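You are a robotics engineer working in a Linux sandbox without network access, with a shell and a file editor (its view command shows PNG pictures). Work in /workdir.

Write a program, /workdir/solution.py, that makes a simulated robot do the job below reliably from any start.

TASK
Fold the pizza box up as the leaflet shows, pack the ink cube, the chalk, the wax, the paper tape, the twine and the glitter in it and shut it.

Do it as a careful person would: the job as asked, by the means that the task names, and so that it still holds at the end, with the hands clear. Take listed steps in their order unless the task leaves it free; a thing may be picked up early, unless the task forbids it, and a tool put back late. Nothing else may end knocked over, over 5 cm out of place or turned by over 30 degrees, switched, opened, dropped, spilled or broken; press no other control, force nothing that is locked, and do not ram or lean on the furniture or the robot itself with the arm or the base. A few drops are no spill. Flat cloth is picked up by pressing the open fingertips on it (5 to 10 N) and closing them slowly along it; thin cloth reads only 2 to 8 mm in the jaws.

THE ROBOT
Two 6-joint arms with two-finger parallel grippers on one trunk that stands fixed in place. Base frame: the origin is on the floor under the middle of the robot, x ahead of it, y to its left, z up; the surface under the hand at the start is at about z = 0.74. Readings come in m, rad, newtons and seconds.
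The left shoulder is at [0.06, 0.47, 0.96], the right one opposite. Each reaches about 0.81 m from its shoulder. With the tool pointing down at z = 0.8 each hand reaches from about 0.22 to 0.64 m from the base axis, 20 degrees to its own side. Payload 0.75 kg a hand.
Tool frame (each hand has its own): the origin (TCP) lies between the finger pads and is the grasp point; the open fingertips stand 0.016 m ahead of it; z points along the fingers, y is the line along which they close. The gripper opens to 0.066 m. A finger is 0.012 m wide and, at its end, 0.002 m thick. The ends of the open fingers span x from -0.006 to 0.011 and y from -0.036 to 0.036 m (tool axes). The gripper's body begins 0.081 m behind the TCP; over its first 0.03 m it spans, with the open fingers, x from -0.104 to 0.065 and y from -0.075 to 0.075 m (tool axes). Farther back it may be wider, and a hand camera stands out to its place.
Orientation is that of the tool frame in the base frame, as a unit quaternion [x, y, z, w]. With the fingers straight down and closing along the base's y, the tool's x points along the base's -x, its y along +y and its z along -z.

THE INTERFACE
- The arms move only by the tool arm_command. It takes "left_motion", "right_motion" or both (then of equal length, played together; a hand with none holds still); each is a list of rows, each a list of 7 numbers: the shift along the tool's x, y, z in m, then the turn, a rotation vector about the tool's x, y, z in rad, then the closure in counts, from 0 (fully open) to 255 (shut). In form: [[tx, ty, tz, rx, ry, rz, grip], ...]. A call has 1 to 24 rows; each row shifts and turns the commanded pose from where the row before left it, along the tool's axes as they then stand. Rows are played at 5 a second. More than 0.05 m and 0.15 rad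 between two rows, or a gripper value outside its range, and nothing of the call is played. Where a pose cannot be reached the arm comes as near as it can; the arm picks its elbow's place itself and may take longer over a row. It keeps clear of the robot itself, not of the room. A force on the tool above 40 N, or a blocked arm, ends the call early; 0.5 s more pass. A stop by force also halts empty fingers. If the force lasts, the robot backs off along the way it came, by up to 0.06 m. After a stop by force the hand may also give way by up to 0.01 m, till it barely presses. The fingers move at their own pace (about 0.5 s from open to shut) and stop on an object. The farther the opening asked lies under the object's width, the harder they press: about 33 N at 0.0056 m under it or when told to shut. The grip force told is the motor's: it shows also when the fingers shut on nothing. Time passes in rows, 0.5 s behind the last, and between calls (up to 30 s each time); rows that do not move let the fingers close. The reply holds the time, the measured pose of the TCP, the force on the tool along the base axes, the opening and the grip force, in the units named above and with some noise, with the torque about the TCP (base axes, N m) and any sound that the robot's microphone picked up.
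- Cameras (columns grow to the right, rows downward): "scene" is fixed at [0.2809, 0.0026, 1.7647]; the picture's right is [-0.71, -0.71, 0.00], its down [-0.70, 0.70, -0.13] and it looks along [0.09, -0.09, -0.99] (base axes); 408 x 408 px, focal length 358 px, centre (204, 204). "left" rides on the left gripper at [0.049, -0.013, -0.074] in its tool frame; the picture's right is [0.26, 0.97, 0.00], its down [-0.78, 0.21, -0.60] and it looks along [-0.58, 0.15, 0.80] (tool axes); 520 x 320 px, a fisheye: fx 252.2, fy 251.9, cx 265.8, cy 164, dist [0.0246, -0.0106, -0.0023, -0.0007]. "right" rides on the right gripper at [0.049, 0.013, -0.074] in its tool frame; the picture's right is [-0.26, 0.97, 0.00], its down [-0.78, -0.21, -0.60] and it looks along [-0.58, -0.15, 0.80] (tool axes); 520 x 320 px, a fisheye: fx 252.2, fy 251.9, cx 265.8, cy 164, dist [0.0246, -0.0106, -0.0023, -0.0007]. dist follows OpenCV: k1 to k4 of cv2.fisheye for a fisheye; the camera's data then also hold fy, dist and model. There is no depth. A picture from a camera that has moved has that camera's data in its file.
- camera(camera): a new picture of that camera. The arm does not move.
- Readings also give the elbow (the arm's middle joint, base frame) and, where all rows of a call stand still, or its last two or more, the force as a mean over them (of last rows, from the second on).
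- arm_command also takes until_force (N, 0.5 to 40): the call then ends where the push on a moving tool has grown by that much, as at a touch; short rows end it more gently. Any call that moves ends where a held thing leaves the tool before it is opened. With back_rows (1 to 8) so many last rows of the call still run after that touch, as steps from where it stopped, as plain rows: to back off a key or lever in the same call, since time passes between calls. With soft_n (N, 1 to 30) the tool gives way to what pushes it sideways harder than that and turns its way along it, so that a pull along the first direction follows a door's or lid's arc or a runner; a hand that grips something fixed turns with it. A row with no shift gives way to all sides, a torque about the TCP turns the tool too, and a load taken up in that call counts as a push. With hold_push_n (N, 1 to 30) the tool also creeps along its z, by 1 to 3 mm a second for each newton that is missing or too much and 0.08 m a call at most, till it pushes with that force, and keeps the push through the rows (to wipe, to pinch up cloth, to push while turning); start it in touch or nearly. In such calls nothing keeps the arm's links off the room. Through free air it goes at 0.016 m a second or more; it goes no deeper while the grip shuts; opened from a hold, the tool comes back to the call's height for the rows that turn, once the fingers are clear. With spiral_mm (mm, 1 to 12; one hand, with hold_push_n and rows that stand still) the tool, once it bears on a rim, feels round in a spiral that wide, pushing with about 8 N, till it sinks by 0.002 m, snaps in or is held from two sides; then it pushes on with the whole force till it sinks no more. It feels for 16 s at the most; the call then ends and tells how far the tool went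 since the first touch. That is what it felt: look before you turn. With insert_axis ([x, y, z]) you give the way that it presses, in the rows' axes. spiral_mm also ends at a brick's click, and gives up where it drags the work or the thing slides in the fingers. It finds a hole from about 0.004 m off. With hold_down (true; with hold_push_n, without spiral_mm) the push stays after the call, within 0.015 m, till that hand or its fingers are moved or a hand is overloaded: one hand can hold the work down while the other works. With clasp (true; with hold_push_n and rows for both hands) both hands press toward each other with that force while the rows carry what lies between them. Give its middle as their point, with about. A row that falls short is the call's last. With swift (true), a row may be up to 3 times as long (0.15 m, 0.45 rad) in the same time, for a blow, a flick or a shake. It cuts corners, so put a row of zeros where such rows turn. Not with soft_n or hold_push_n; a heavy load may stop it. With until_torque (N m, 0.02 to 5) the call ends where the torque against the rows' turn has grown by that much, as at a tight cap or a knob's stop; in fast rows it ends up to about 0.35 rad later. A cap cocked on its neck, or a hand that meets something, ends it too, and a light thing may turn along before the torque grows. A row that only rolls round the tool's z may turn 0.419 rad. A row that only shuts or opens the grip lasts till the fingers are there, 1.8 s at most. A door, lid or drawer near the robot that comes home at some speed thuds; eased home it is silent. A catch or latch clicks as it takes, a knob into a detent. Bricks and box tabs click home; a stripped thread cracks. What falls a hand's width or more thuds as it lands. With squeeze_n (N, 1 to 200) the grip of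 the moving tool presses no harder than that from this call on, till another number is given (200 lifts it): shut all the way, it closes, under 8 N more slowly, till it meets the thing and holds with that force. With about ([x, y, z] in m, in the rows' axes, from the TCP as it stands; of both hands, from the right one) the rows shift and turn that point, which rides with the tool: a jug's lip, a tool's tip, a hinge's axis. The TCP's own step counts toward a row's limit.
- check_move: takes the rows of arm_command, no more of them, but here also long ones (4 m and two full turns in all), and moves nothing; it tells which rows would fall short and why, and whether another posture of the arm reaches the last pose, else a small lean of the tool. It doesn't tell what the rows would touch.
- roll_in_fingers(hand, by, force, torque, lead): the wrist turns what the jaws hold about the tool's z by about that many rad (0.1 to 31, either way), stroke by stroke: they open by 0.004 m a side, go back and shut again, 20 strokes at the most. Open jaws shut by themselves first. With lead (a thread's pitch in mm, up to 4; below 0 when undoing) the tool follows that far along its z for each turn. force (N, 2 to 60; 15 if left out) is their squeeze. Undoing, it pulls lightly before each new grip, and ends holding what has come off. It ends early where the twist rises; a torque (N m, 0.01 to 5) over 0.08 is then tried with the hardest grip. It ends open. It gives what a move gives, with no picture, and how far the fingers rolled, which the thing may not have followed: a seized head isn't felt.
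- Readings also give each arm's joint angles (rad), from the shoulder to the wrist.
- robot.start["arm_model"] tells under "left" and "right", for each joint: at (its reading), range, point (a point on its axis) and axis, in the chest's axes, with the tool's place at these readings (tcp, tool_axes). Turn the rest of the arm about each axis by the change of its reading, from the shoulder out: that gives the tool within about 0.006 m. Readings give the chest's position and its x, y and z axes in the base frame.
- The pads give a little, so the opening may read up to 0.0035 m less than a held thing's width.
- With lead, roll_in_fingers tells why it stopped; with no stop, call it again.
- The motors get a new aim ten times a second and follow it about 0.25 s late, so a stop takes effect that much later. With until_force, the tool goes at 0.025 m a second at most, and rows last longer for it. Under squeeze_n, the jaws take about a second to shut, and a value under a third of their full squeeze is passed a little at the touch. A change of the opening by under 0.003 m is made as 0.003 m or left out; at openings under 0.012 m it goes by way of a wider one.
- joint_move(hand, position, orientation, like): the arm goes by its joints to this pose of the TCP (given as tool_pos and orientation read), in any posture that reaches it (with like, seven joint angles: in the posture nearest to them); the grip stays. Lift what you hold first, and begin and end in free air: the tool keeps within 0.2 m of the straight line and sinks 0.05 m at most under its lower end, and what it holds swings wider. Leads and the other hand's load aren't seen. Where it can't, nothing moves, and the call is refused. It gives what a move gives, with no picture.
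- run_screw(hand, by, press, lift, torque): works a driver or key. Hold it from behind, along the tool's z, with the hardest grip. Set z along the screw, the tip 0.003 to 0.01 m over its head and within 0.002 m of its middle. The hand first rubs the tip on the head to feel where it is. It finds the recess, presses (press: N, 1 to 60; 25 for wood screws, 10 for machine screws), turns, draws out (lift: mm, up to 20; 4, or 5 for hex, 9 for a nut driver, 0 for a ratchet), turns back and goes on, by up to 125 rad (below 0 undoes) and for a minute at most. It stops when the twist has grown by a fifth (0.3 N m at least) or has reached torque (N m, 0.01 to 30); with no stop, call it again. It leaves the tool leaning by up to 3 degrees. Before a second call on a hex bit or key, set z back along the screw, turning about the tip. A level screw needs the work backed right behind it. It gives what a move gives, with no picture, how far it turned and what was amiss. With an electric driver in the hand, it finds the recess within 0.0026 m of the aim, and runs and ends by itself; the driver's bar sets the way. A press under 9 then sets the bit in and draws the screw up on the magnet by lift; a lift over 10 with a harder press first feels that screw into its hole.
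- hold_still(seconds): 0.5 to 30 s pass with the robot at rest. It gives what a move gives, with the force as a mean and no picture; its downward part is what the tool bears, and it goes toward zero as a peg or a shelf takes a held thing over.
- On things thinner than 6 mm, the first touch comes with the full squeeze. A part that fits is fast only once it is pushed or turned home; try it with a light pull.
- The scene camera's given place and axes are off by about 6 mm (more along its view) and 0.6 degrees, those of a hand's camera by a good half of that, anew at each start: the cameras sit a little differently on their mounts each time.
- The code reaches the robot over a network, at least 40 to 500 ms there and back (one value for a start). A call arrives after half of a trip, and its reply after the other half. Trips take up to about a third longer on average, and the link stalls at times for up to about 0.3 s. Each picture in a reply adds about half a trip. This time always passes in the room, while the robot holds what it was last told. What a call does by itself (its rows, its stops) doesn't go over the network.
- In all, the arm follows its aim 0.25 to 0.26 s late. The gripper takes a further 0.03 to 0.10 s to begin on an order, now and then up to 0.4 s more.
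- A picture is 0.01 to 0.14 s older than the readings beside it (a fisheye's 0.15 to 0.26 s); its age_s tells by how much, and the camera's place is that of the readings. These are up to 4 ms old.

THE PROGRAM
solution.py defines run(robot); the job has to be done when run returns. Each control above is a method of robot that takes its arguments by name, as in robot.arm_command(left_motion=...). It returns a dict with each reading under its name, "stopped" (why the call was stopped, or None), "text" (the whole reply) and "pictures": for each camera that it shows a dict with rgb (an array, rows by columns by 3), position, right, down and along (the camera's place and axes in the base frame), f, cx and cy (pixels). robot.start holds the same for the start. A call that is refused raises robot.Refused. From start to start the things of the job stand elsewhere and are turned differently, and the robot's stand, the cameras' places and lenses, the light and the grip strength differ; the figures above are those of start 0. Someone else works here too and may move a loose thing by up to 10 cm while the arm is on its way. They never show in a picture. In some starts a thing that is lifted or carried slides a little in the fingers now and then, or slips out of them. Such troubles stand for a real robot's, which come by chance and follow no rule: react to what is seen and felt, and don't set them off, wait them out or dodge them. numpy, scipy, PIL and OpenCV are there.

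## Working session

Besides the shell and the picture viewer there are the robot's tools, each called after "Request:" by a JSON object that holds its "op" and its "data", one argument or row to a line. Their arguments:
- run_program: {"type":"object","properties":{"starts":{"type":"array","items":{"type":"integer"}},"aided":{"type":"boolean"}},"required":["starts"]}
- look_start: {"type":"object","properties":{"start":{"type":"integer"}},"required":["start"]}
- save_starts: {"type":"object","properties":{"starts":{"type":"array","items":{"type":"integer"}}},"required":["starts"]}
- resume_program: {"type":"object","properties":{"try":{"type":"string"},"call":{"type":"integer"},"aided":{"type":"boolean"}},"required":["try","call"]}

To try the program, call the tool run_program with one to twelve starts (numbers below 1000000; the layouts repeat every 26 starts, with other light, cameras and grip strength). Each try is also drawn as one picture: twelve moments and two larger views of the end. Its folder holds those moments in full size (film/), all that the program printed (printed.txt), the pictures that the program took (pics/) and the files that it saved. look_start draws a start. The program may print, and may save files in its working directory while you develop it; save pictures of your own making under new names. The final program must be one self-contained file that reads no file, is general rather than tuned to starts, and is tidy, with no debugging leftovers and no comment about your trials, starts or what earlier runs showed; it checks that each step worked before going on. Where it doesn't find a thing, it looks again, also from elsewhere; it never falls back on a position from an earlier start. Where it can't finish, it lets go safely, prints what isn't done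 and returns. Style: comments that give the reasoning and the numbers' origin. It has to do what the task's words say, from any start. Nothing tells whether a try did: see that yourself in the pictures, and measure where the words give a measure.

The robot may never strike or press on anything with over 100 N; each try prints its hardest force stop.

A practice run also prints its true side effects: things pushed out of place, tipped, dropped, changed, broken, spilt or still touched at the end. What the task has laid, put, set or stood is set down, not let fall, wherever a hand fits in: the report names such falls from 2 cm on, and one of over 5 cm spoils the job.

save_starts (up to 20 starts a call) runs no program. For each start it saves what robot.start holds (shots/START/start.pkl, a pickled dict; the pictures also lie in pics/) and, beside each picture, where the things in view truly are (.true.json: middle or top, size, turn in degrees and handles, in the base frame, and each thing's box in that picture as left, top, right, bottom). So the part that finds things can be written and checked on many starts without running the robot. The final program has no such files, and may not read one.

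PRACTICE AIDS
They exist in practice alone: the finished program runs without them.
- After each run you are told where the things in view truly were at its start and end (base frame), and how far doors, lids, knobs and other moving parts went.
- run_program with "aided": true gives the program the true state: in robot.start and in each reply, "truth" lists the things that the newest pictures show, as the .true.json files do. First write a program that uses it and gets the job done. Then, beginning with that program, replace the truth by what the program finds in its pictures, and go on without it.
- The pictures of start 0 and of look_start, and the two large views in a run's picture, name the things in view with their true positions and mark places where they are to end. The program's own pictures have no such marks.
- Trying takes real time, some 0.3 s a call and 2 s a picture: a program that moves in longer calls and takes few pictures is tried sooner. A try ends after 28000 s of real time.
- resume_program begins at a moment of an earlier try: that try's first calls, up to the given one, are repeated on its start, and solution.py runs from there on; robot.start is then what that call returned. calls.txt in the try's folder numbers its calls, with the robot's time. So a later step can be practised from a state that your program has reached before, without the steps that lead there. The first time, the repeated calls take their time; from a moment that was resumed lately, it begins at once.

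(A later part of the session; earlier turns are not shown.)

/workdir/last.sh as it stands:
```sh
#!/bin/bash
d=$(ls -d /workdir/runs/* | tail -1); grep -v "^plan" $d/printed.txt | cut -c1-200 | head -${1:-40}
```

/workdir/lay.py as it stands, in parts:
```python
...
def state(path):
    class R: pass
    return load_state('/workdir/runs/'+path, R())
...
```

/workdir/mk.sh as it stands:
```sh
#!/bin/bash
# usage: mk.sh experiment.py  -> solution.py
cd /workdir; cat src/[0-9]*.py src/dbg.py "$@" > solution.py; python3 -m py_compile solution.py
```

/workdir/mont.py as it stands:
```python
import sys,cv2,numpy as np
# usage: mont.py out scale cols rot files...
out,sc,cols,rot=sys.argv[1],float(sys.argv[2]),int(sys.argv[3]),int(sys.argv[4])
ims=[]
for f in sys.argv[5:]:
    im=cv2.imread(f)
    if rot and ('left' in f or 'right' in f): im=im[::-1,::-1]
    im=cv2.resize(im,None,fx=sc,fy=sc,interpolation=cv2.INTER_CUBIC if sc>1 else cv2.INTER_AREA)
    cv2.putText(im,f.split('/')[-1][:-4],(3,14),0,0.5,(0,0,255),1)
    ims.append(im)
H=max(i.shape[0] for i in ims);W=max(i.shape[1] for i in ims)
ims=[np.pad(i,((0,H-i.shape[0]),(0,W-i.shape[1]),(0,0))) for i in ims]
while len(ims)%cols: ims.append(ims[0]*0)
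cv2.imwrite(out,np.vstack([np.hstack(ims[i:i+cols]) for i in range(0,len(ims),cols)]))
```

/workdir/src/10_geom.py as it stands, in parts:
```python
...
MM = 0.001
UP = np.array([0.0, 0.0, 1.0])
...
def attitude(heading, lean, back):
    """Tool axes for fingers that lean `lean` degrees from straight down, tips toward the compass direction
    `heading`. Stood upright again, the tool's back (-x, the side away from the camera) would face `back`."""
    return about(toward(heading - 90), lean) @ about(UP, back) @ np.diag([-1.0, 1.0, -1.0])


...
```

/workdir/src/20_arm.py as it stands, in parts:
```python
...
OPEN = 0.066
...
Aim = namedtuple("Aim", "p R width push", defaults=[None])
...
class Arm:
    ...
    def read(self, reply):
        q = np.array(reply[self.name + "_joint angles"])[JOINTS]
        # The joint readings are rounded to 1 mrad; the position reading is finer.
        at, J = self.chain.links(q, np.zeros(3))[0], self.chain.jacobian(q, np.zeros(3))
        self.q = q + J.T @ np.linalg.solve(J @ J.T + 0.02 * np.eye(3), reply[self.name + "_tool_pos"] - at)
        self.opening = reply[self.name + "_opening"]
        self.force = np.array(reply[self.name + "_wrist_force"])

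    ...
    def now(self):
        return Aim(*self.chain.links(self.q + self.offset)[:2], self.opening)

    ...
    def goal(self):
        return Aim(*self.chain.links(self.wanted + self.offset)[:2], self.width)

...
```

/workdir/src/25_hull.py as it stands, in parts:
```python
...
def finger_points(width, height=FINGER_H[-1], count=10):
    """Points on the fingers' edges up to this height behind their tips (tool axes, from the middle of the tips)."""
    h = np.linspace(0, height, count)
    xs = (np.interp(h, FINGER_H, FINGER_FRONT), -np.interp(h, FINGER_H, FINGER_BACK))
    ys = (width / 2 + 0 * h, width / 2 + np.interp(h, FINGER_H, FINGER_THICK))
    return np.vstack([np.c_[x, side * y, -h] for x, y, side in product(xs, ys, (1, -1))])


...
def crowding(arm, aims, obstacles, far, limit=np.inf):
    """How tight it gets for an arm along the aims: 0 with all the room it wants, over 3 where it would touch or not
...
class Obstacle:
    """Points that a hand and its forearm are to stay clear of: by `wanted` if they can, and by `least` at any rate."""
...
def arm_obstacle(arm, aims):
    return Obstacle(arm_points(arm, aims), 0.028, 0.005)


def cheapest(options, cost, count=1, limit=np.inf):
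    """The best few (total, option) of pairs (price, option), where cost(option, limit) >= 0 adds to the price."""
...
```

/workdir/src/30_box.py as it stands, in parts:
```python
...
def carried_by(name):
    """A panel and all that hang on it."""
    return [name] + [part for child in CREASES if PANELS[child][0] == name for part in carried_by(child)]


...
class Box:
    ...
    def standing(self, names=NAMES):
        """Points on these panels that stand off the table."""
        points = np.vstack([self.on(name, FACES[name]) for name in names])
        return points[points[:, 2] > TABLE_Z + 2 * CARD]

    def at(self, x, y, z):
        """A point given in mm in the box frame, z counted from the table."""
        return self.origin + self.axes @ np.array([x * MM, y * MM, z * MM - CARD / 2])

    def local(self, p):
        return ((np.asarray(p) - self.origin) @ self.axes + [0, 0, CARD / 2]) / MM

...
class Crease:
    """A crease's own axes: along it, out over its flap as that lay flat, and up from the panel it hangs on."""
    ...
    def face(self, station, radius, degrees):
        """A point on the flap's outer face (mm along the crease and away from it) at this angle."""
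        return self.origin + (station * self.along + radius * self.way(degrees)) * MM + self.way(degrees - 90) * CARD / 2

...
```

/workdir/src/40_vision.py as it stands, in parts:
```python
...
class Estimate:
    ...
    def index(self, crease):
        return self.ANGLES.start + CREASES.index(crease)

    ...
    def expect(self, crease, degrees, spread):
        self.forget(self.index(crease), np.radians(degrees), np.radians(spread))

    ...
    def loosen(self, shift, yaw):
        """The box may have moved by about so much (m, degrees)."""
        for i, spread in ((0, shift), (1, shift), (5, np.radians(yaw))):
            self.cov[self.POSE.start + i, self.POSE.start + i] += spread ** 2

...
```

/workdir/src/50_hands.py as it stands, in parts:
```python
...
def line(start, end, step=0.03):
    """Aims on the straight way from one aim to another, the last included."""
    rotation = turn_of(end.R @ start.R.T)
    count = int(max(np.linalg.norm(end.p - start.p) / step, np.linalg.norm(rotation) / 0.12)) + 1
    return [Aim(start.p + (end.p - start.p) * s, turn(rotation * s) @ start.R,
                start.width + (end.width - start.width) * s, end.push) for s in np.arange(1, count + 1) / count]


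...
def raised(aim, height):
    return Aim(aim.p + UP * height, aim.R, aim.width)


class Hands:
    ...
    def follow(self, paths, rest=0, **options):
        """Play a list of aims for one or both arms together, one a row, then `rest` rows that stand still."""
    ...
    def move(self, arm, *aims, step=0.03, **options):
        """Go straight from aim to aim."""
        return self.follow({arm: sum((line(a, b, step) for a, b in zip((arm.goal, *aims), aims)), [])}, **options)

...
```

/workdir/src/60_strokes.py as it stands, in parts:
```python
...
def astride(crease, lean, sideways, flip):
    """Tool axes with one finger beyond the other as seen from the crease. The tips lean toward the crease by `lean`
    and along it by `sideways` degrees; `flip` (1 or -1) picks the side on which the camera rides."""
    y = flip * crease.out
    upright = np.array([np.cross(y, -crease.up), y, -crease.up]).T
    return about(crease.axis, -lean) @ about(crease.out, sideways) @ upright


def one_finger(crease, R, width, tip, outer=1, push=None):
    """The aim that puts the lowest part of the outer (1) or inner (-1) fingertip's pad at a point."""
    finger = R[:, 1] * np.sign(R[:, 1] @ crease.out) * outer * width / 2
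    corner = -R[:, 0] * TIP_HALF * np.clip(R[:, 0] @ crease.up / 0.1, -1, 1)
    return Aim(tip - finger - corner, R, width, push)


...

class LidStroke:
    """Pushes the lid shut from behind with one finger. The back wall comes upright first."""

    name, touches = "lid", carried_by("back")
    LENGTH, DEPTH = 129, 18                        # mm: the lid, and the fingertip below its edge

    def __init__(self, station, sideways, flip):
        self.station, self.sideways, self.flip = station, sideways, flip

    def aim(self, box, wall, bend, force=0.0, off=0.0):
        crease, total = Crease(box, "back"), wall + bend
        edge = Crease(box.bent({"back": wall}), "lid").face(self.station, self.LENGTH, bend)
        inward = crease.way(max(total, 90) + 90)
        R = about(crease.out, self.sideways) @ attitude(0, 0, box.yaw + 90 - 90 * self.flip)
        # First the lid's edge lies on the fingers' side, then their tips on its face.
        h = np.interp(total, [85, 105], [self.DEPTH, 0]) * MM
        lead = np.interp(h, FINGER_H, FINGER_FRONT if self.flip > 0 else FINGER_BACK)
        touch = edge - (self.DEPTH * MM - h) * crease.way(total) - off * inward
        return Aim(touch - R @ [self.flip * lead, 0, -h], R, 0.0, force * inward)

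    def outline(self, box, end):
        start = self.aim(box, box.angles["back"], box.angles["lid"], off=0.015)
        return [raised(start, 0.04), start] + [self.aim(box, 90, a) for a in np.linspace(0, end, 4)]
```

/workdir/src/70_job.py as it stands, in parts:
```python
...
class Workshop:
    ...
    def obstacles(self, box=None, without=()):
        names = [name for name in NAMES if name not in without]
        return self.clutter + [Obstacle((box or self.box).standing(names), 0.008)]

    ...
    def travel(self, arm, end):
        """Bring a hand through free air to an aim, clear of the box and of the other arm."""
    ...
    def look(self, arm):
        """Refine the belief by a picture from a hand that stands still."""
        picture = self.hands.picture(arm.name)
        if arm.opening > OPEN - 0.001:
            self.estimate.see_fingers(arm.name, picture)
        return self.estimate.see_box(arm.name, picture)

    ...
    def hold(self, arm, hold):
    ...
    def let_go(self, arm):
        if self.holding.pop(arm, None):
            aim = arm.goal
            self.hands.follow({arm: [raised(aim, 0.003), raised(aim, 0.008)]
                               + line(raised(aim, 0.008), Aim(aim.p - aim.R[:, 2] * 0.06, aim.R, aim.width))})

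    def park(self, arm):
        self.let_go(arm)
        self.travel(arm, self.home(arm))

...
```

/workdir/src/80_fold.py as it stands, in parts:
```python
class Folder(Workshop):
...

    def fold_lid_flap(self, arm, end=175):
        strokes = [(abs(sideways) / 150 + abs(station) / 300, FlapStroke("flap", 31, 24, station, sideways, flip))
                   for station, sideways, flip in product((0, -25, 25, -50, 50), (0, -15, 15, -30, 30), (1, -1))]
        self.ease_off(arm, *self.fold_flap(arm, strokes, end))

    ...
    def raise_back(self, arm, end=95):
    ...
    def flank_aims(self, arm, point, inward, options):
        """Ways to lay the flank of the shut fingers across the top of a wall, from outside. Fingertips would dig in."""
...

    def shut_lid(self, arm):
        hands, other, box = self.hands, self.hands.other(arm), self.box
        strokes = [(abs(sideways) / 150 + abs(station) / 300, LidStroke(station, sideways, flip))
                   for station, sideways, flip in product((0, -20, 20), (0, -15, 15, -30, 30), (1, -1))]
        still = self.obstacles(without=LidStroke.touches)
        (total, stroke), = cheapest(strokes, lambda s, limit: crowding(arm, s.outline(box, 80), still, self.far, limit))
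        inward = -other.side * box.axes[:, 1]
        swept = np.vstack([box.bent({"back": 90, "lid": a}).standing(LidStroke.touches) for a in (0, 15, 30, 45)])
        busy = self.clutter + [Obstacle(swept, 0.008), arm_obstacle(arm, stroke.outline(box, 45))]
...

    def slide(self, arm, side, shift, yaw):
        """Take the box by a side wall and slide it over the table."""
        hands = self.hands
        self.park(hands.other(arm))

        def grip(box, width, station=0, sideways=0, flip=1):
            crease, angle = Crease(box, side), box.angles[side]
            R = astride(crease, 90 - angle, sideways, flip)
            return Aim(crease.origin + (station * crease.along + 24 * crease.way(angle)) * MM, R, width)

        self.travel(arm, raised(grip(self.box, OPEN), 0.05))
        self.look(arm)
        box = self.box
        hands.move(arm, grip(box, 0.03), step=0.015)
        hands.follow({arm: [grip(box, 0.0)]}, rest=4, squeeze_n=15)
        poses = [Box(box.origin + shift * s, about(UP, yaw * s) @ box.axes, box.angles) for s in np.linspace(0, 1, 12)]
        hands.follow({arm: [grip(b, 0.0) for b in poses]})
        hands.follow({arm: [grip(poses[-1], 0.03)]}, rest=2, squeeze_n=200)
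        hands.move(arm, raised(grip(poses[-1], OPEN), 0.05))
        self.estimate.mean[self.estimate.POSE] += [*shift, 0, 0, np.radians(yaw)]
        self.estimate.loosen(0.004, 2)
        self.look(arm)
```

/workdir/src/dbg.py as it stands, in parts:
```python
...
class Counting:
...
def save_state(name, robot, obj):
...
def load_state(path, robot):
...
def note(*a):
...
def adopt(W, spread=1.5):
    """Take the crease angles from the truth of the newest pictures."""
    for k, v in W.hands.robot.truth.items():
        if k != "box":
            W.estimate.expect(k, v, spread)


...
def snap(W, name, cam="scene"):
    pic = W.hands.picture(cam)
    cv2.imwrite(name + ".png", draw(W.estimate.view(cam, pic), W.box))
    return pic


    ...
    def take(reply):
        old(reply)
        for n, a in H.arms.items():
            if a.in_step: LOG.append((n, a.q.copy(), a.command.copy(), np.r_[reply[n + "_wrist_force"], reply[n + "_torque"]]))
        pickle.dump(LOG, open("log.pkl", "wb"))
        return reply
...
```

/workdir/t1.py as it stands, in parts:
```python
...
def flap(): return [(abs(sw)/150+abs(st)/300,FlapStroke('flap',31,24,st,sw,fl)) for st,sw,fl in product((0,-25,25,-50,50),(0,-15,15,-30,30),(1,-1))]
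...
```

```bash
cd /workdir && python3 - <<'E'
p='/workdir/src/60_strokes.py'; s=open(p).read()
a=s.index("class LidStroke:")
s=s[:a]+'''class LidStroke:
    """Pushes the lid shut from behind with the far finger, while the near one tucks the flap in."""

    name, touches = "lid", carried_by("back")
    LENGTH, DEPTH = 129, 35                        # mm: the lid, and the far fingertip below its edge
    RADIUS = 18                                    # mm: the near fingertip below the flap's crease

    def __init__(self, station, sideways, flip):
        self.station, self.sideways, self.flip = station, sideways, flip

    def aim(self, box, wall, bend, force=0.0, off=0.0):
        crease, total = Crease(box, "back"), wall + bend
        edge = Crease(box.bent({"back": wall}), "lid").face(self.station, self.LENGTH, bend)
        inward = crease.way(max(total, 90) + 90)
        tip = edge - self.DEPTH * MM * crease.way(max(total, 84)) - off * inward
        return one_finger(crease, astride(crease, 6, self.sideways, self.flip), OPEN, tip, push=force * inward)

    def tuck(self, box, bend, flap, width, across=0.0, down=0.0):
        """The near fingertip on the flap and the far one on the lid, with the push (N) on each."""
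        crease, bent = Crease(box, "back"), box.bent({"back": 90, "lid": bend})
        near = Crease(bent, "flap").face(self.station, self.RADIUS, flap)
        drop = (near - Crease(bent, "lid").face(self.station, 0, bend)) @ crease.way(180 + bend)
        lean = 90 - bend - np.degrees(np.arcsin(drop / (width * MM)))
        push = across * crease.way(180 + bend + flap) + down * crease.way(180 + bend)
        return one_finger(crease, astride(crease, lean, self.sideways, self.flip), width * MM, near, outer=-1, push=push)

    def outline(self, box, end):
        start = self.aim(box, box.angles["back"], box.angles["lid"], off=0.015)
        return ([raised(start, 0.05), start] + [self.aim(box, 90, a) for a in np.linspace(0, end, 4)]
                + [self.tuck(box, 80, 100, 40)] * (end > 80))
'''
open(p,'w').write(s)
p='/workdir/src/80_fold.py'; s=open(p).read()
s=s.replace("def fold_lid_flap(self, arm, end=175)","def fold_lid_flap(self, arm, end=90)")
a=s.index("    def shut_lid("); b=s.index("    def slide(")
s=s[:a]+'''    def lower_lid(self, arm):
        hands, other, box = self.hands, self.hands.other(arm), self.box
        strokes = [(abs(sideways) / 150 + abs(station) / 300, LidStroke(station, sideways, flip))
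                   for station, sideways, flip in product((0, -20, 20), (0, -15, 15, -30, 30), (1, -1))]
        still = self.obstacles(without=LidStroke.touches + carried_by("front"))
        (total, stroke), = cheapest(strokes, lambda s, limit: crowding(arm, s.outline(box, 90), still, self.far, limit))
        inward = -other.side * box.axes[:, 1]
        swept = np.vstack([box.bent({"back": 90, "lid": a}).standing(LidStroke.touches) for a in (0, 15, 30, 45)])
        busy = self.clutter + [Obstacle(swept, 0.008), arm_obstacle(arm, stroke.outline(box, 45))]
        options = self.flank_aims(other, box.at(-25, other.side * 85, 40.5), inward, product((50, 55, 60), (-30, -15, 0, 15, 30), (90, -90)))
        (more, hold), = cheapest(options, lambda a, limit: crowding(other, [a, raised(a, 0.02)], busy, self.far, limit))
        print(total, vars(stroke), more, box.local(hold.p))
        self.let_go(other)
        self.travel(other, raised(hold, 0.02))
        hands.follow({other: line(other.goal, hold, 0.004) + [hold._replace(push=f * (0.2 * inward - UP)) for f in (3, 6, 9)]})
        self.travel(arm, stroke.outline(box, 80)[0])
        self.look(arm)
        box = self.box
        note("before", box.angles["back"], box.angles["lid"], self)
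        start = box.angles["back"], box.angles["lid"]
        hands.move(arm, stroke.aim(box, *start, off=0.015), step=0.015)
        hands.move(arm, stroke.aim(box, *start), step=0.005)
        for a, b in ((start, (90, 0)), ((90, 0), (90, 25)), ((90, 25), (90, 45))):
            hands.follow({arm: [stroke.aim(box, *node, 1.5) for node in np.linspace(a, b, 9)[1:]]})
            note("lid", b, (arm.now.p - arm.goal.p) * 1000, arm.force, self)
        hands.follow({other: [hold, raised(hold, 0.004)] + line(raised(hold, 0.004), Aim(hold.p - 0.08 * hold.R[:, 2], hold.R, 0.0))})
        hands.follow({arm: [stroke.aim(box, 90, x, 1.5) for x in np.linspace(45, 68, 9)[1:]]})
        note("lowered", (arm.now.p - arm.goal.p) * 1000, self)
        self.estimate.expect("back", 90, 2); self.estimate.expect("lid", 68, 2); self.estimate.loosen(0.003, 1)
        return stroke

    def back_up(self, other, stroke):
        hands, arm, box = self.hands, self.hands.other(other), self.box
        options = []
        for y, lean, back in product((0, 20, 40), (15, 30, 45), (0, 90, 180, 270)):
            R = attitude(box.yaw - 90 * other.side, lean, box.yaw + back)
            reach = -(finger_points(0.0, 0.018, 2) @ R.T @ box.axes[:, 0]).min() / MM
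            options.append((abs(y * other.side - stroke.station) / 150 + lean / 300, Aim(box.at(70.5 + reach, y * other.side, 26), R, 0.0)))
        busy = self.clutter + [arm_obstacle(arm, [arm.goal, stroke.tuck(box, 70, 57, 48), stroke.aim(box, 90, 90)])]
        way = lambda a: [Aim(a.p + 0.012 * box.axes[:, 0] + UP * h, a.R, 0.0) for h in (0.04, 0)] + [a]
        (total, stop), = cheapest(options, lambda a, limit: crowding(other, way(a), busy, self.far, limit))
        print("backstop", total, box.local(stop.p), stop.R)
        self.travel(other, way(stop)[0])
        hands.move(other, way(stop)[1], step=0.015)
        hands.move(other, stop, step=0.003)
        note("stop", (other.now.p - stop.p) * 1000, self)
        return stop

    def tuck_flap(self, arm, stroke, stop):
        hands, other, box = self.hands, self.hands.other(arm), self.box

        def play(aims):
            with suppress(Slipped):
                hands.follow({arm: aims, other: [stop._replace(push=-(a.push @ box.axes[:, 0]) * box.axes[:, 0]) for a in aims]})

        path = np.array([(68, 35, 54, 0, 1.2), (69, 52, 48, 0, 1.2), (70, 70, 44, 2, 1.5), (70, 88, 40, 4.5, 2), (76, 88, 40, 4.5, 2.5),
                         (76, 92, 40, 5, 2.5), (76, 96, 40, 5, 2.5), (76, 100, 40, 5.4, 2.5), (80, 100, 40, 5, 2.5)])
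        play(line(arm.goal, stroke.tuck(box, *path[0]), 0.004))
        for a, b in zip(path, path[1:]):
            play([stroke.tuck(box, *node) for node in np.linspace(a, b, 5)[1:]])
            note("tuck", b[:2], (arm.now.p - arm.goal.p) * 1000, (other.now.p - stop.p) * 1000, arm.opening * 1000, self)
        play([stroke.tuck(box, 80, f, 40, x, 2.5) for f, x in ((96, 3), (92, 1), (88, 0))])
        play(line(arm.goal, stroke.aim(box, 90, 80, 2), 0.004))
        note("let flap go", (arm.now.p - arm.goal.p) * 1000, self)
        for bend, f in ((85, 3), (90, 4), (90, 7), (90, 10)):
            play([stroke.aim(box, 90, bend, f)] * 3)
            note("press", bend, f, (arm.now.p - arm.goal.p) * 1000, arm.force, self)
        hands.move(other, Aim(stop.p + 0.012 * box.axes[:, 0], stop.R, 0.0), Aim(stop.p + 0.012 * box.axes[:, 0] + UP * 0.08, stop.R, 0.0))
        note("backstop off", self)
        for h in (0.003, 0.01, 0.02, 0.08):
            hands.move(arm, raised(stroke.aim(box, 90, 90), h), step=0.005, rest=2)
            note("up", h * 1000, self)
        self.estimate.expect("lid", 88, 3); self.estimate.expect("flap", 88, 3)

'''+s[b:]
open(p,'w').write(s)
E
cat > ex/g4.py <<'E'
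def run(robot):
    robot = Counting(robot)
    W = load_state("/workdir/runs/061_start0/wing-.pkl", robot); H = W.hands
    W.fold_lid_flap(H.right)
    snap(W, "flap", "right"); note("rest", W); adopt(W)
    W.park(H.right); W.let_go(H.left)
    W.slide(H.left, "side+", np.array([0.04, 0, 0]), 0)
    W.raise_back(H.right)
    snap(W, "back", "right"); note("rest", W); adopt(W)
    W.park(H.right); W.park(H.left)
    save_state("back", robot, W)
    stroke = W.lower_lid(H.right)
    stop = W.back_up(H.left, stroke)
    W.extra = stroke, tuple(stop)
    save_state("lowered", robot, W)
    W.tuck_flap(H.right, stroke, stop)
    snap(W, "shut", "right"); note("rest", W)
    H.take(robot.hold_still(seconds=10))
    snap(W, "shut2", "right"); note("rest", W)
E
./mk.sh ex/g4.py
```

```text
(no output)
```

Request:
{"op": "resume_program", "data": {
  "try": "061_start0",
  "call": 267,
  "aided": true
}}

```text
start 0: the program ran to its end; ended at 890 s after 101 calls; force stops 0; side effects: kit box lid is still touched; picture: runs/065_start0/film.png
truly, at the start (base frame, m): pizza box middle [0.36, -0.014, 0.741], turned -94.0 degrees; ink cube middle [0.562, 0.249, 0.757], turned 103.0 degrees; pizza box inside top [0.361, -0.014, 0.743], turned -94.0 degrees; chalk middle [0.491, 0.226, 0.757], turned 108.0 degrees; wax middle [0.42, 0.203, 0.757], turned 113.0 degrees; paper tape middle [0.436, -0.245, 0.757], turned 116.0 degrees; twine middle [0.372, -0.283, 0.757], turned 121.0 degrees; glitter middle [0.307, -0.321, 0.757], turned 126.0 degrees; pizza box right side middle [0.353, -0.12, 0.741], turned to 0.0 degrees (shut 90.0, open 0.0); pizza box right back ear middle [0.441, -0.125, 0.741], turned to 0.0 degrees (shut 90.0, open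 0.0); second narrow board middle [0.372, -0.283, 0.744], turned 121.0 degrees; pizza box right front ear middle [0.263, -0.114, 0.741], turned to 0.0 degrees (shut 90.0, open 0.0); pizza box right lid wing middle [0.528, -0.121, 0.741], turned to 0.0 degrees (shut 90.0, open 0.0); pizza box back wall middle [0.448, -0.02, 0.741], turned to -0.0 degrees (shut 90.0, open 0.0); pizza box left side middle [0.366, 0.092, 0.741], turned to 0.0 degrees (shut 90.0, open 0.0); pizza box left front ear middle [0.277, 0.097, 0.741], turned to 0.0 degrees (shut 90.0, open 0.0)
truly, at the end (base frame, m): pizza box middle [0.311, -0.011, 0.741], turned -106.0 degrees; ink cube middle [0.562, 0.249, 0.757], turned 103.0 degrees; pizza box inside top [0.313, -0.011, 0.743], turned -106.0 degrees; chalk middle [0.491, 0.226, 0.757], turned 108.0 degrees; wax middle [0.42, 0.203, 0.757], turned 113.0 degrees; paper tape middle [0.436, -0.245, 0.757], turned 116.0 degrees; twine middle [0.372, -0.283, 0.757], turned 121.0 degrees; glitter middle [0.307, -0.321, 0.757], turned 126.0 degrees; pizza box lid flap middle [0.296, -0.006, 0.883], turned to -6.4 degrees (shut 90.0, open 0.0); pizza box lid middle [0.347, -0.021, 0.825], turned to 62.8 degrees (shut 90.0, open 0.0); pizza box right lid wing middle [0.312, -0.096, 0.816], turned to 91.2 degrees (shut 90.0, open 0.0); pizza box back wall middle [0.383, -0.032, 0.76], turned to 70.9 degrees (shut 90.0, open 0.0); pizza box wall top middle [0.248, 0.008, 0.78], turned to 91.1 degrees (shut 90.0, open 0.0); pizza box left lid wing middle [0.358, 0.06, 0.817], turned to 95.4 degrees (shut 90.0, open 0.0); pizza box left back ear middle [0.393, 0.032, 0.761], turned to 88.1 degrees (shut 90.0, open 0.0); pizza box inner wall middle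 [0.251, 0.007, 0.761], turned to 87.8 degrees (shut 90.0, open 0.0)
truly, parts that move: pizza box right side turns from 90 (shut) to 0 (open) degrees: 0 at the start, 0 to 89.5 on the way, 89.1 at the end; pizza box right back ear turns from 90 (shut) to 0 (open) degrees: 0 at the start, 0 to 90 on the way, 89.2 at the end; pizza box right front ear turns from 90 (shut) to 0 (open) degrees: 0 at the start, 0 to 89.5 on the way, 89.5 at the end; pizza box right lid wing turns from 90 (shut) to 0 (open) degrees: 0 at the start, 0 to 165.8 on the way, 91.2 at the end; pizza box back wall turns from 90 (shut) to 0 (open) degrees: -0 at the start, -0.3 to 90.6 on the way, 70.9 at the end; pizza box left side turns from 90 (shut) to 0 (open) degrees: 0 at the start, 0 to 90.2 on the way, 90.2 at the end; pizza box left front ear turns from 90 (shut) to 0 (open) degrees: 0 at the start, 0 to 89.5 on the way, 89.5 at the end; pizza box wall top turns from 90 (shut) to 0 (open) degrees: 91.8 at the start, 91.1 to 91.8 on the way, 91.1 at the end
333. -12. -13.   0.]
[348] tuck [70. 70.] [-16.5   2.4  -3.9] [9.4 3.6 3.3] 44.8 | T: front=89 top=91 inner=88 back=85 lid=81 flap=3 be+=89 fe-=90 [335. -13. -12.   0.]
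[349] tuck [70. 88.] [-17.1   0.8  -4.8] [10.7  6.4  4.1] 41.4 | T: front=89 top=91 inner=88 back=85 flap=7 be+=89 fe-=90 be-=89 [338. -13.  -9.   0.]
[350] tuck [76. 88.] [-15.9  -1.5  -7.3] [10.9  7.3  4.3] 41.4 | T: front=89 top=91 inner=88 back=86 flap=7 be+=89 fe-=90 be-=89 [340. -13.  -8.   0.]
[351] tuck [76. 92.] [-16.8  -1.8  -7.7] [10.1  8.2  4.9] 41.4 | T: front=89 top=91 inner=88 back=86 flap=7 be+=89 fe-=90 be-=89 [340. -13.  -8.   0.]
[352] tuck [76. 96.] [-16.7  -2.2  -8.8] [11.   8.9  5.3] 41.2 | T: front=89 top=91 inner=88 back=86 flap=7 be+=89 fe-=90 be-=89 [341. -13.  -7.   0.]
[353] tuck [ 76. 100.] [-16.5  -0.1  -7.2] [12.1 10.2  5.2] 41.2 | T: front=89 top=91 inner=88 back=86 flap=7 be+=89 fe-=90 be-=89 [342. -11.  -7.   0.]
[354] tuck [ 80. 100.] [-15.4   0.8  -5.7] [12.8 10.9  5.3] 41.2 | T: front=89 top=91 inner=88 back=86 flap=10 be+=89 fe-=90 be-=89 [343. -11.  -7.   0.]
[356] let flap go [-2.  -2.1 -3.5] | T: front=89 top=91 inner=88 back=90 flap=7 be+=90 fe-=90 be-=90 [340. -14.  -9.   0.]
[357] press 85 3 [-3.  -2.7 -2.9] [ 0.4 -0.6  7. ] | T: front=89 top=91 inner=88 back=90 flap=5 be+=90 fe-=90 be-=90 [338. -15.  -9.   0.]
[358] press 90 4 [-1.8 -2.3  3.6] [ 0.1 -1.6 18.3] | T: front=89 top=91 inner=88 back=89 flap=-16 be+=90 fe-=90 be-=89 [338. -15.  -9.   0.]
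[359] press 90 7 [-1.2 -2.6  2.4] [-4.6 -8.3 19.6] | T: front=89 top=91 inner=88 back=88 flap=-29 be+=89 fe-=90 be-=89 [338. -15.  -9.   0.]
[360] press 90 10 [-0.8 -3.5  0.9] [-1.  -2.  21.1] | T: front=89 top=91 inner=88 back=87 flap=-39 be+=89 fe-=90 be-=89 [338. -15.  -9.   0.]
[361] backstop off | T: front=89 top=91 inner=88 back=87 lid=94 flap=-43 fe-=90 wing-=91 [338. -15.  -9.   0.]
[362] up 3.0 | T: front=89 top=91 inner=88 back=87 lid=92 flap=-6 fe-=90 wing-=91 [339. -14.  -9.   0.]
[363] up 10.0 | T: front=89 top=91 inner=88 back=86 lid=88 flap=-6 fe-=90 wing-=91 [339. -14.  -9.   0.]
[364] up 20.0 | T: front=89 top=91 inner=88 back=86 lid=84 flap=-6 fe-=90 wing-=91 [337. -13.  -9.   0.]
[365] up 80.0 | T: top=91 inner=88 back=73 lid=63 flap=-6 be+=88 wing+=95 wing-=91 [313. -11. -16.   0.]
[366] rest | T: top=91 inner=88 back=73 lid=63 flap=-6 be+=88 wing+=95 wing-=91 [313. -11. -16.   0.]
[368] rest | T: top=91 inner=88 back=71 lid=63 flap=-6 be+=88 wing+=95 wing-=91 [311. -11. -16.   0.]
```

```bash
cd /workdir; ./last.sh 30
```

```text
[278] edge -1.0 23.6 [26.5  5.1  1.2] [-15.    5.1  25.4] | T: be+=86 wing+=96 side-=89 be-=86 wing-=94 [296. -17. -10.   0.]
[294] set 7.0 | T: flap=9 be+=86 wing+=96 side-=89 be-=86 wing-=94 [295. -13. -12.   0.]
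[296] flap flap asked 70.0 got 81.1 20.1 | T: flap=64 be+=86 wing+=96 side-=89 be-=86 wing-=94 [295. -13. -13.   0.]
[297] flap flap asked 78.9 got 98.3 22.2 | T: flap=77 be+=86 wing+=96 side-=89 be-=86 wing-=94 [295. -13. -12.   0.]
[300] rest | T: flap=42 be+=86 wing+=96 side-=89 be-=86 wing-=94 [295. -13. -12.   0.]
[319] back 21.2 [ 0.4 -1.2 -3.7] [12.8 12.  -8.4] | T: front=89 top=91 inner=88 back=18 lid=3 be+=86 be-=86 wing-=90 [333. -16. -13.   0.]
[320] back 45.8 [ 1.  -2.  -0.2] [11.3 13.1 -7. ] | T: front=89 top=91 inner=88 back=43 lid=4 be+=86 be-=85 wing-=89 [333. -16. -13.   0.]
[321] back 70.4 [ 3.7 -2.9  2.3] [ 9.8 10.4 -6.4] | T: front=89 top=91 inner=88 back=66 lid=4 be+=87 be-=87 wing-=90 [333. -17. -14.   0.]
[322] back 95.0 [ 7.  -3.3  6.4] [ 2.7 -0.5  7.1] | T: front=89 top=91 inner=88 back=86 lid=6 be+=89 be-=89 wing-=90 [333. -17. -14.   0.]
[326] rest | T: front=89 top=91 inner=88 back=40 side+=89 be+=86 be-=86 wing-=91 [333. -17. -14.   0.]
checkpoint back call 330
0.24581119230150172 {'station': -20, 'sideways': 15, 'flip': -1} 0.06705048130625735 [-35.2  68.   40.1]
[334] before 39.4 1.6 | T: front=89 top=91 inner=88 flap=42 side+=90 be+=86 wing-=91 [332. -15. -14.   0.]
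[337] lid [90  0] [-4.3  0.5  0.6] [10.4 12.4 -2.3] | T: front=89 top=91 inner=88 lid=6 flap=42 side+=90 be+=89 wing-=91 [332. -15. -14.   0.]
[338] lid [90 25] [-1.4 -0.9  0.6] [12.  11.3 -2. ] | T: front=89 top=91 inner=88 lid=24 flap=42 side+=90 wing+=96 wing-=91 [332. -16. -14.   0.]
[339] lid [90 45] [-2.1 -1.9 -0.2] [2.5 2.  4.6] | T: front=89 top=91 inner=88 lid=45 flap=42 side+=90 wing+=96 wing-=91 [332. -16. -14.   0.]
[341] lowered [-4.4  1.7  0.8] | T: front=89 top=91 inner=88 lid=68 flap=11 wing+=96 fe-=90 wing-=91 [330. -13. -15.   0.]
backstop 0.35894467704181365 [79.8 -0.  26. ] [[-0.2 -1.  -0.2]
 [-0.7  0.2 -0.7]
 [ 0.7  0.  -0.7]]
[345] stop [2.9 0.4 0.8] | T: front=89 top=91 inner=88 back=91 lid=69 flap=8 be+=90 be-=90 [329. -14. -14.   0.]
checkpoint lowered call 345
[347] tuck [69. 52.] [-14.7   3.6   0.6] [8.5 3.2 2.5] 48.4 | T: front=89 top=91 inner=88 back=86 lid=77 be+=89 be-=89 [333. -12. -13.   0.]
[348] tuck [70. 70.] [-16.5   2.4  -3.9] [9.4 3.6 3.3] 44.8 | T: front=89 top=91 inner=88 back=85 lid=81 flap=3 be+=89 fe-=90 [335. -13. -12.   0.]
[349] tuck [70. 88.] [-17.1   0.8  -4.8] [10.7  6.4  4.1] 41.4 | T: front=89 top=91 inner=88 back=85 flap=7 be+=89 fe-=90 be-=89 [338. -13.  -9.   0.]
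[350] tuck [76. 88.] [-15.9  -1.5  -7.3] [10.9  7.3  4.3] 41.4 | T: front=89 top=91 inner=88 back=86 flap=7 be+=89 fe-=90 be-=89 [340. -13.  -8.   0.]
[351] tuck [76. 92.] [-16.8  -1.8  -7.7] [10.1  8.2  4.9] 41.4 | T: front=89 top=91 inner=88 back=86 flap=7 be+=89 fe-=90 be-=89 [340. -13.  -8.   0.]
[352] tuck [76. 96.] [-16.7  -2.2  -8.8] [11.   8.9  5.3] 41.2 | T: front=89 top=91 inner=88 back=86 flap=7 be+=89 fe-=90 be-=89 [341. -13.  -7.   0.]
[353] tuck [ 76. 100.] [-16.5  -0.1  -7.2] [12.1 10.2  5.2] 41.2 | T: front=89 top=91 inner=88 back=86 flap=7 be+=89 fe-=90 be-=89 [342. -11.  -7.   0.]
[354] tuck [ 80. 100.] [-15.4   0.8  -5.7] [12.8 10.9  5.3] 41.2 | T: front=89 top=91 inner=88 back=86 flap=10 be+=89 fe-=90 be-=89 [343. -11.  -7.   0.]
```

```bash
cd /workdir && cat > t3.py <<'E'
from lay import *
for p in ('061_start0/slid.pkl','061_start0/wing+.pkl','061_start0/wing-.pkl','061_start0/flap.pkl','063_start0/back.pkl','065_start0/back.pkl'):
    W=state(p); print(p,W.box.origin*1000,round(W.box.yaw,1),np.degrees(W.estimate.mean[33:35]),np.degrees(W.hands.left.offset),np.degrees(W.hands.right.offset))
E
python3 t3.py; ls runs/065_start0/pics; python3 mont.py v/m.png 1.0 2 1 $(ls runs/065_start0/pics/*.png | head -4)
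```

```text
061_start0/slid.pkl [292.5 -22.6 742.6] -4.6 [ 0.  -0.2] [-0.7 -0.4 -0.2  1.6  1.6 -1.7] [-0.2 -0.3  0.2 -0.4  1.7 -2.5]
061_start0/wing+.pkl [294.  -21.1 742.8] -8.2 [ 0.  -0.2] [-0.6 -0.4 -0.2  1.6  1.5 -1.6] [-0.  -0.4  0.2 -0.4  1.7 -2.4]
061_start0/wing-.pkl [295.6 -20.2 743.1] -8.4 [ 0.  -0.2] [-0.5 -0.4 -0.2  1.7  1.6 -1.5] [-0.  -0.4  0.2 -0.4  1.6 -2.5]
061_start0/flap.pkl [298.9 -19.5 743.1] -10.0 [ 0.  -0.2] [-0.6 -0.5 -0.1  1.6  1.6 -1.5] [-0.  -0.3  0.1 -0.4  1.6 -2.5]
063_start0/back.pkl [293.3 -14.6 743. ] -12.6 [ 0.  -0.2] [-0.6 -0.6 -0.2  1.7  1.5 -1.6] [-0.  -0.4 -0.  -0.6  1.6 -2.4]
065_start0/back.pkl [336.1 -18.9 743. ] -13.6 [ 0.  -0.2] [-0.6 -0.7 -0.   1.5  1.4 -1.4] [-0.2 -0.4 -0.1 -0.7  1.6 -2.3]
319_right.json
319_right.png
326_left.json
326_left.png
330_right.json
330_right.png
348_right.json
348_right.png
354_right.json
354_right.png
359_left.json
359_left.png
366_left.json
366_left.png
369_left.json
369_left.png
372_right.json
372_right.png
382_right.json
382_right.png
390_right.json
390_right.png
423_right.json
423_right.png
426_right.json
426_right.png
```

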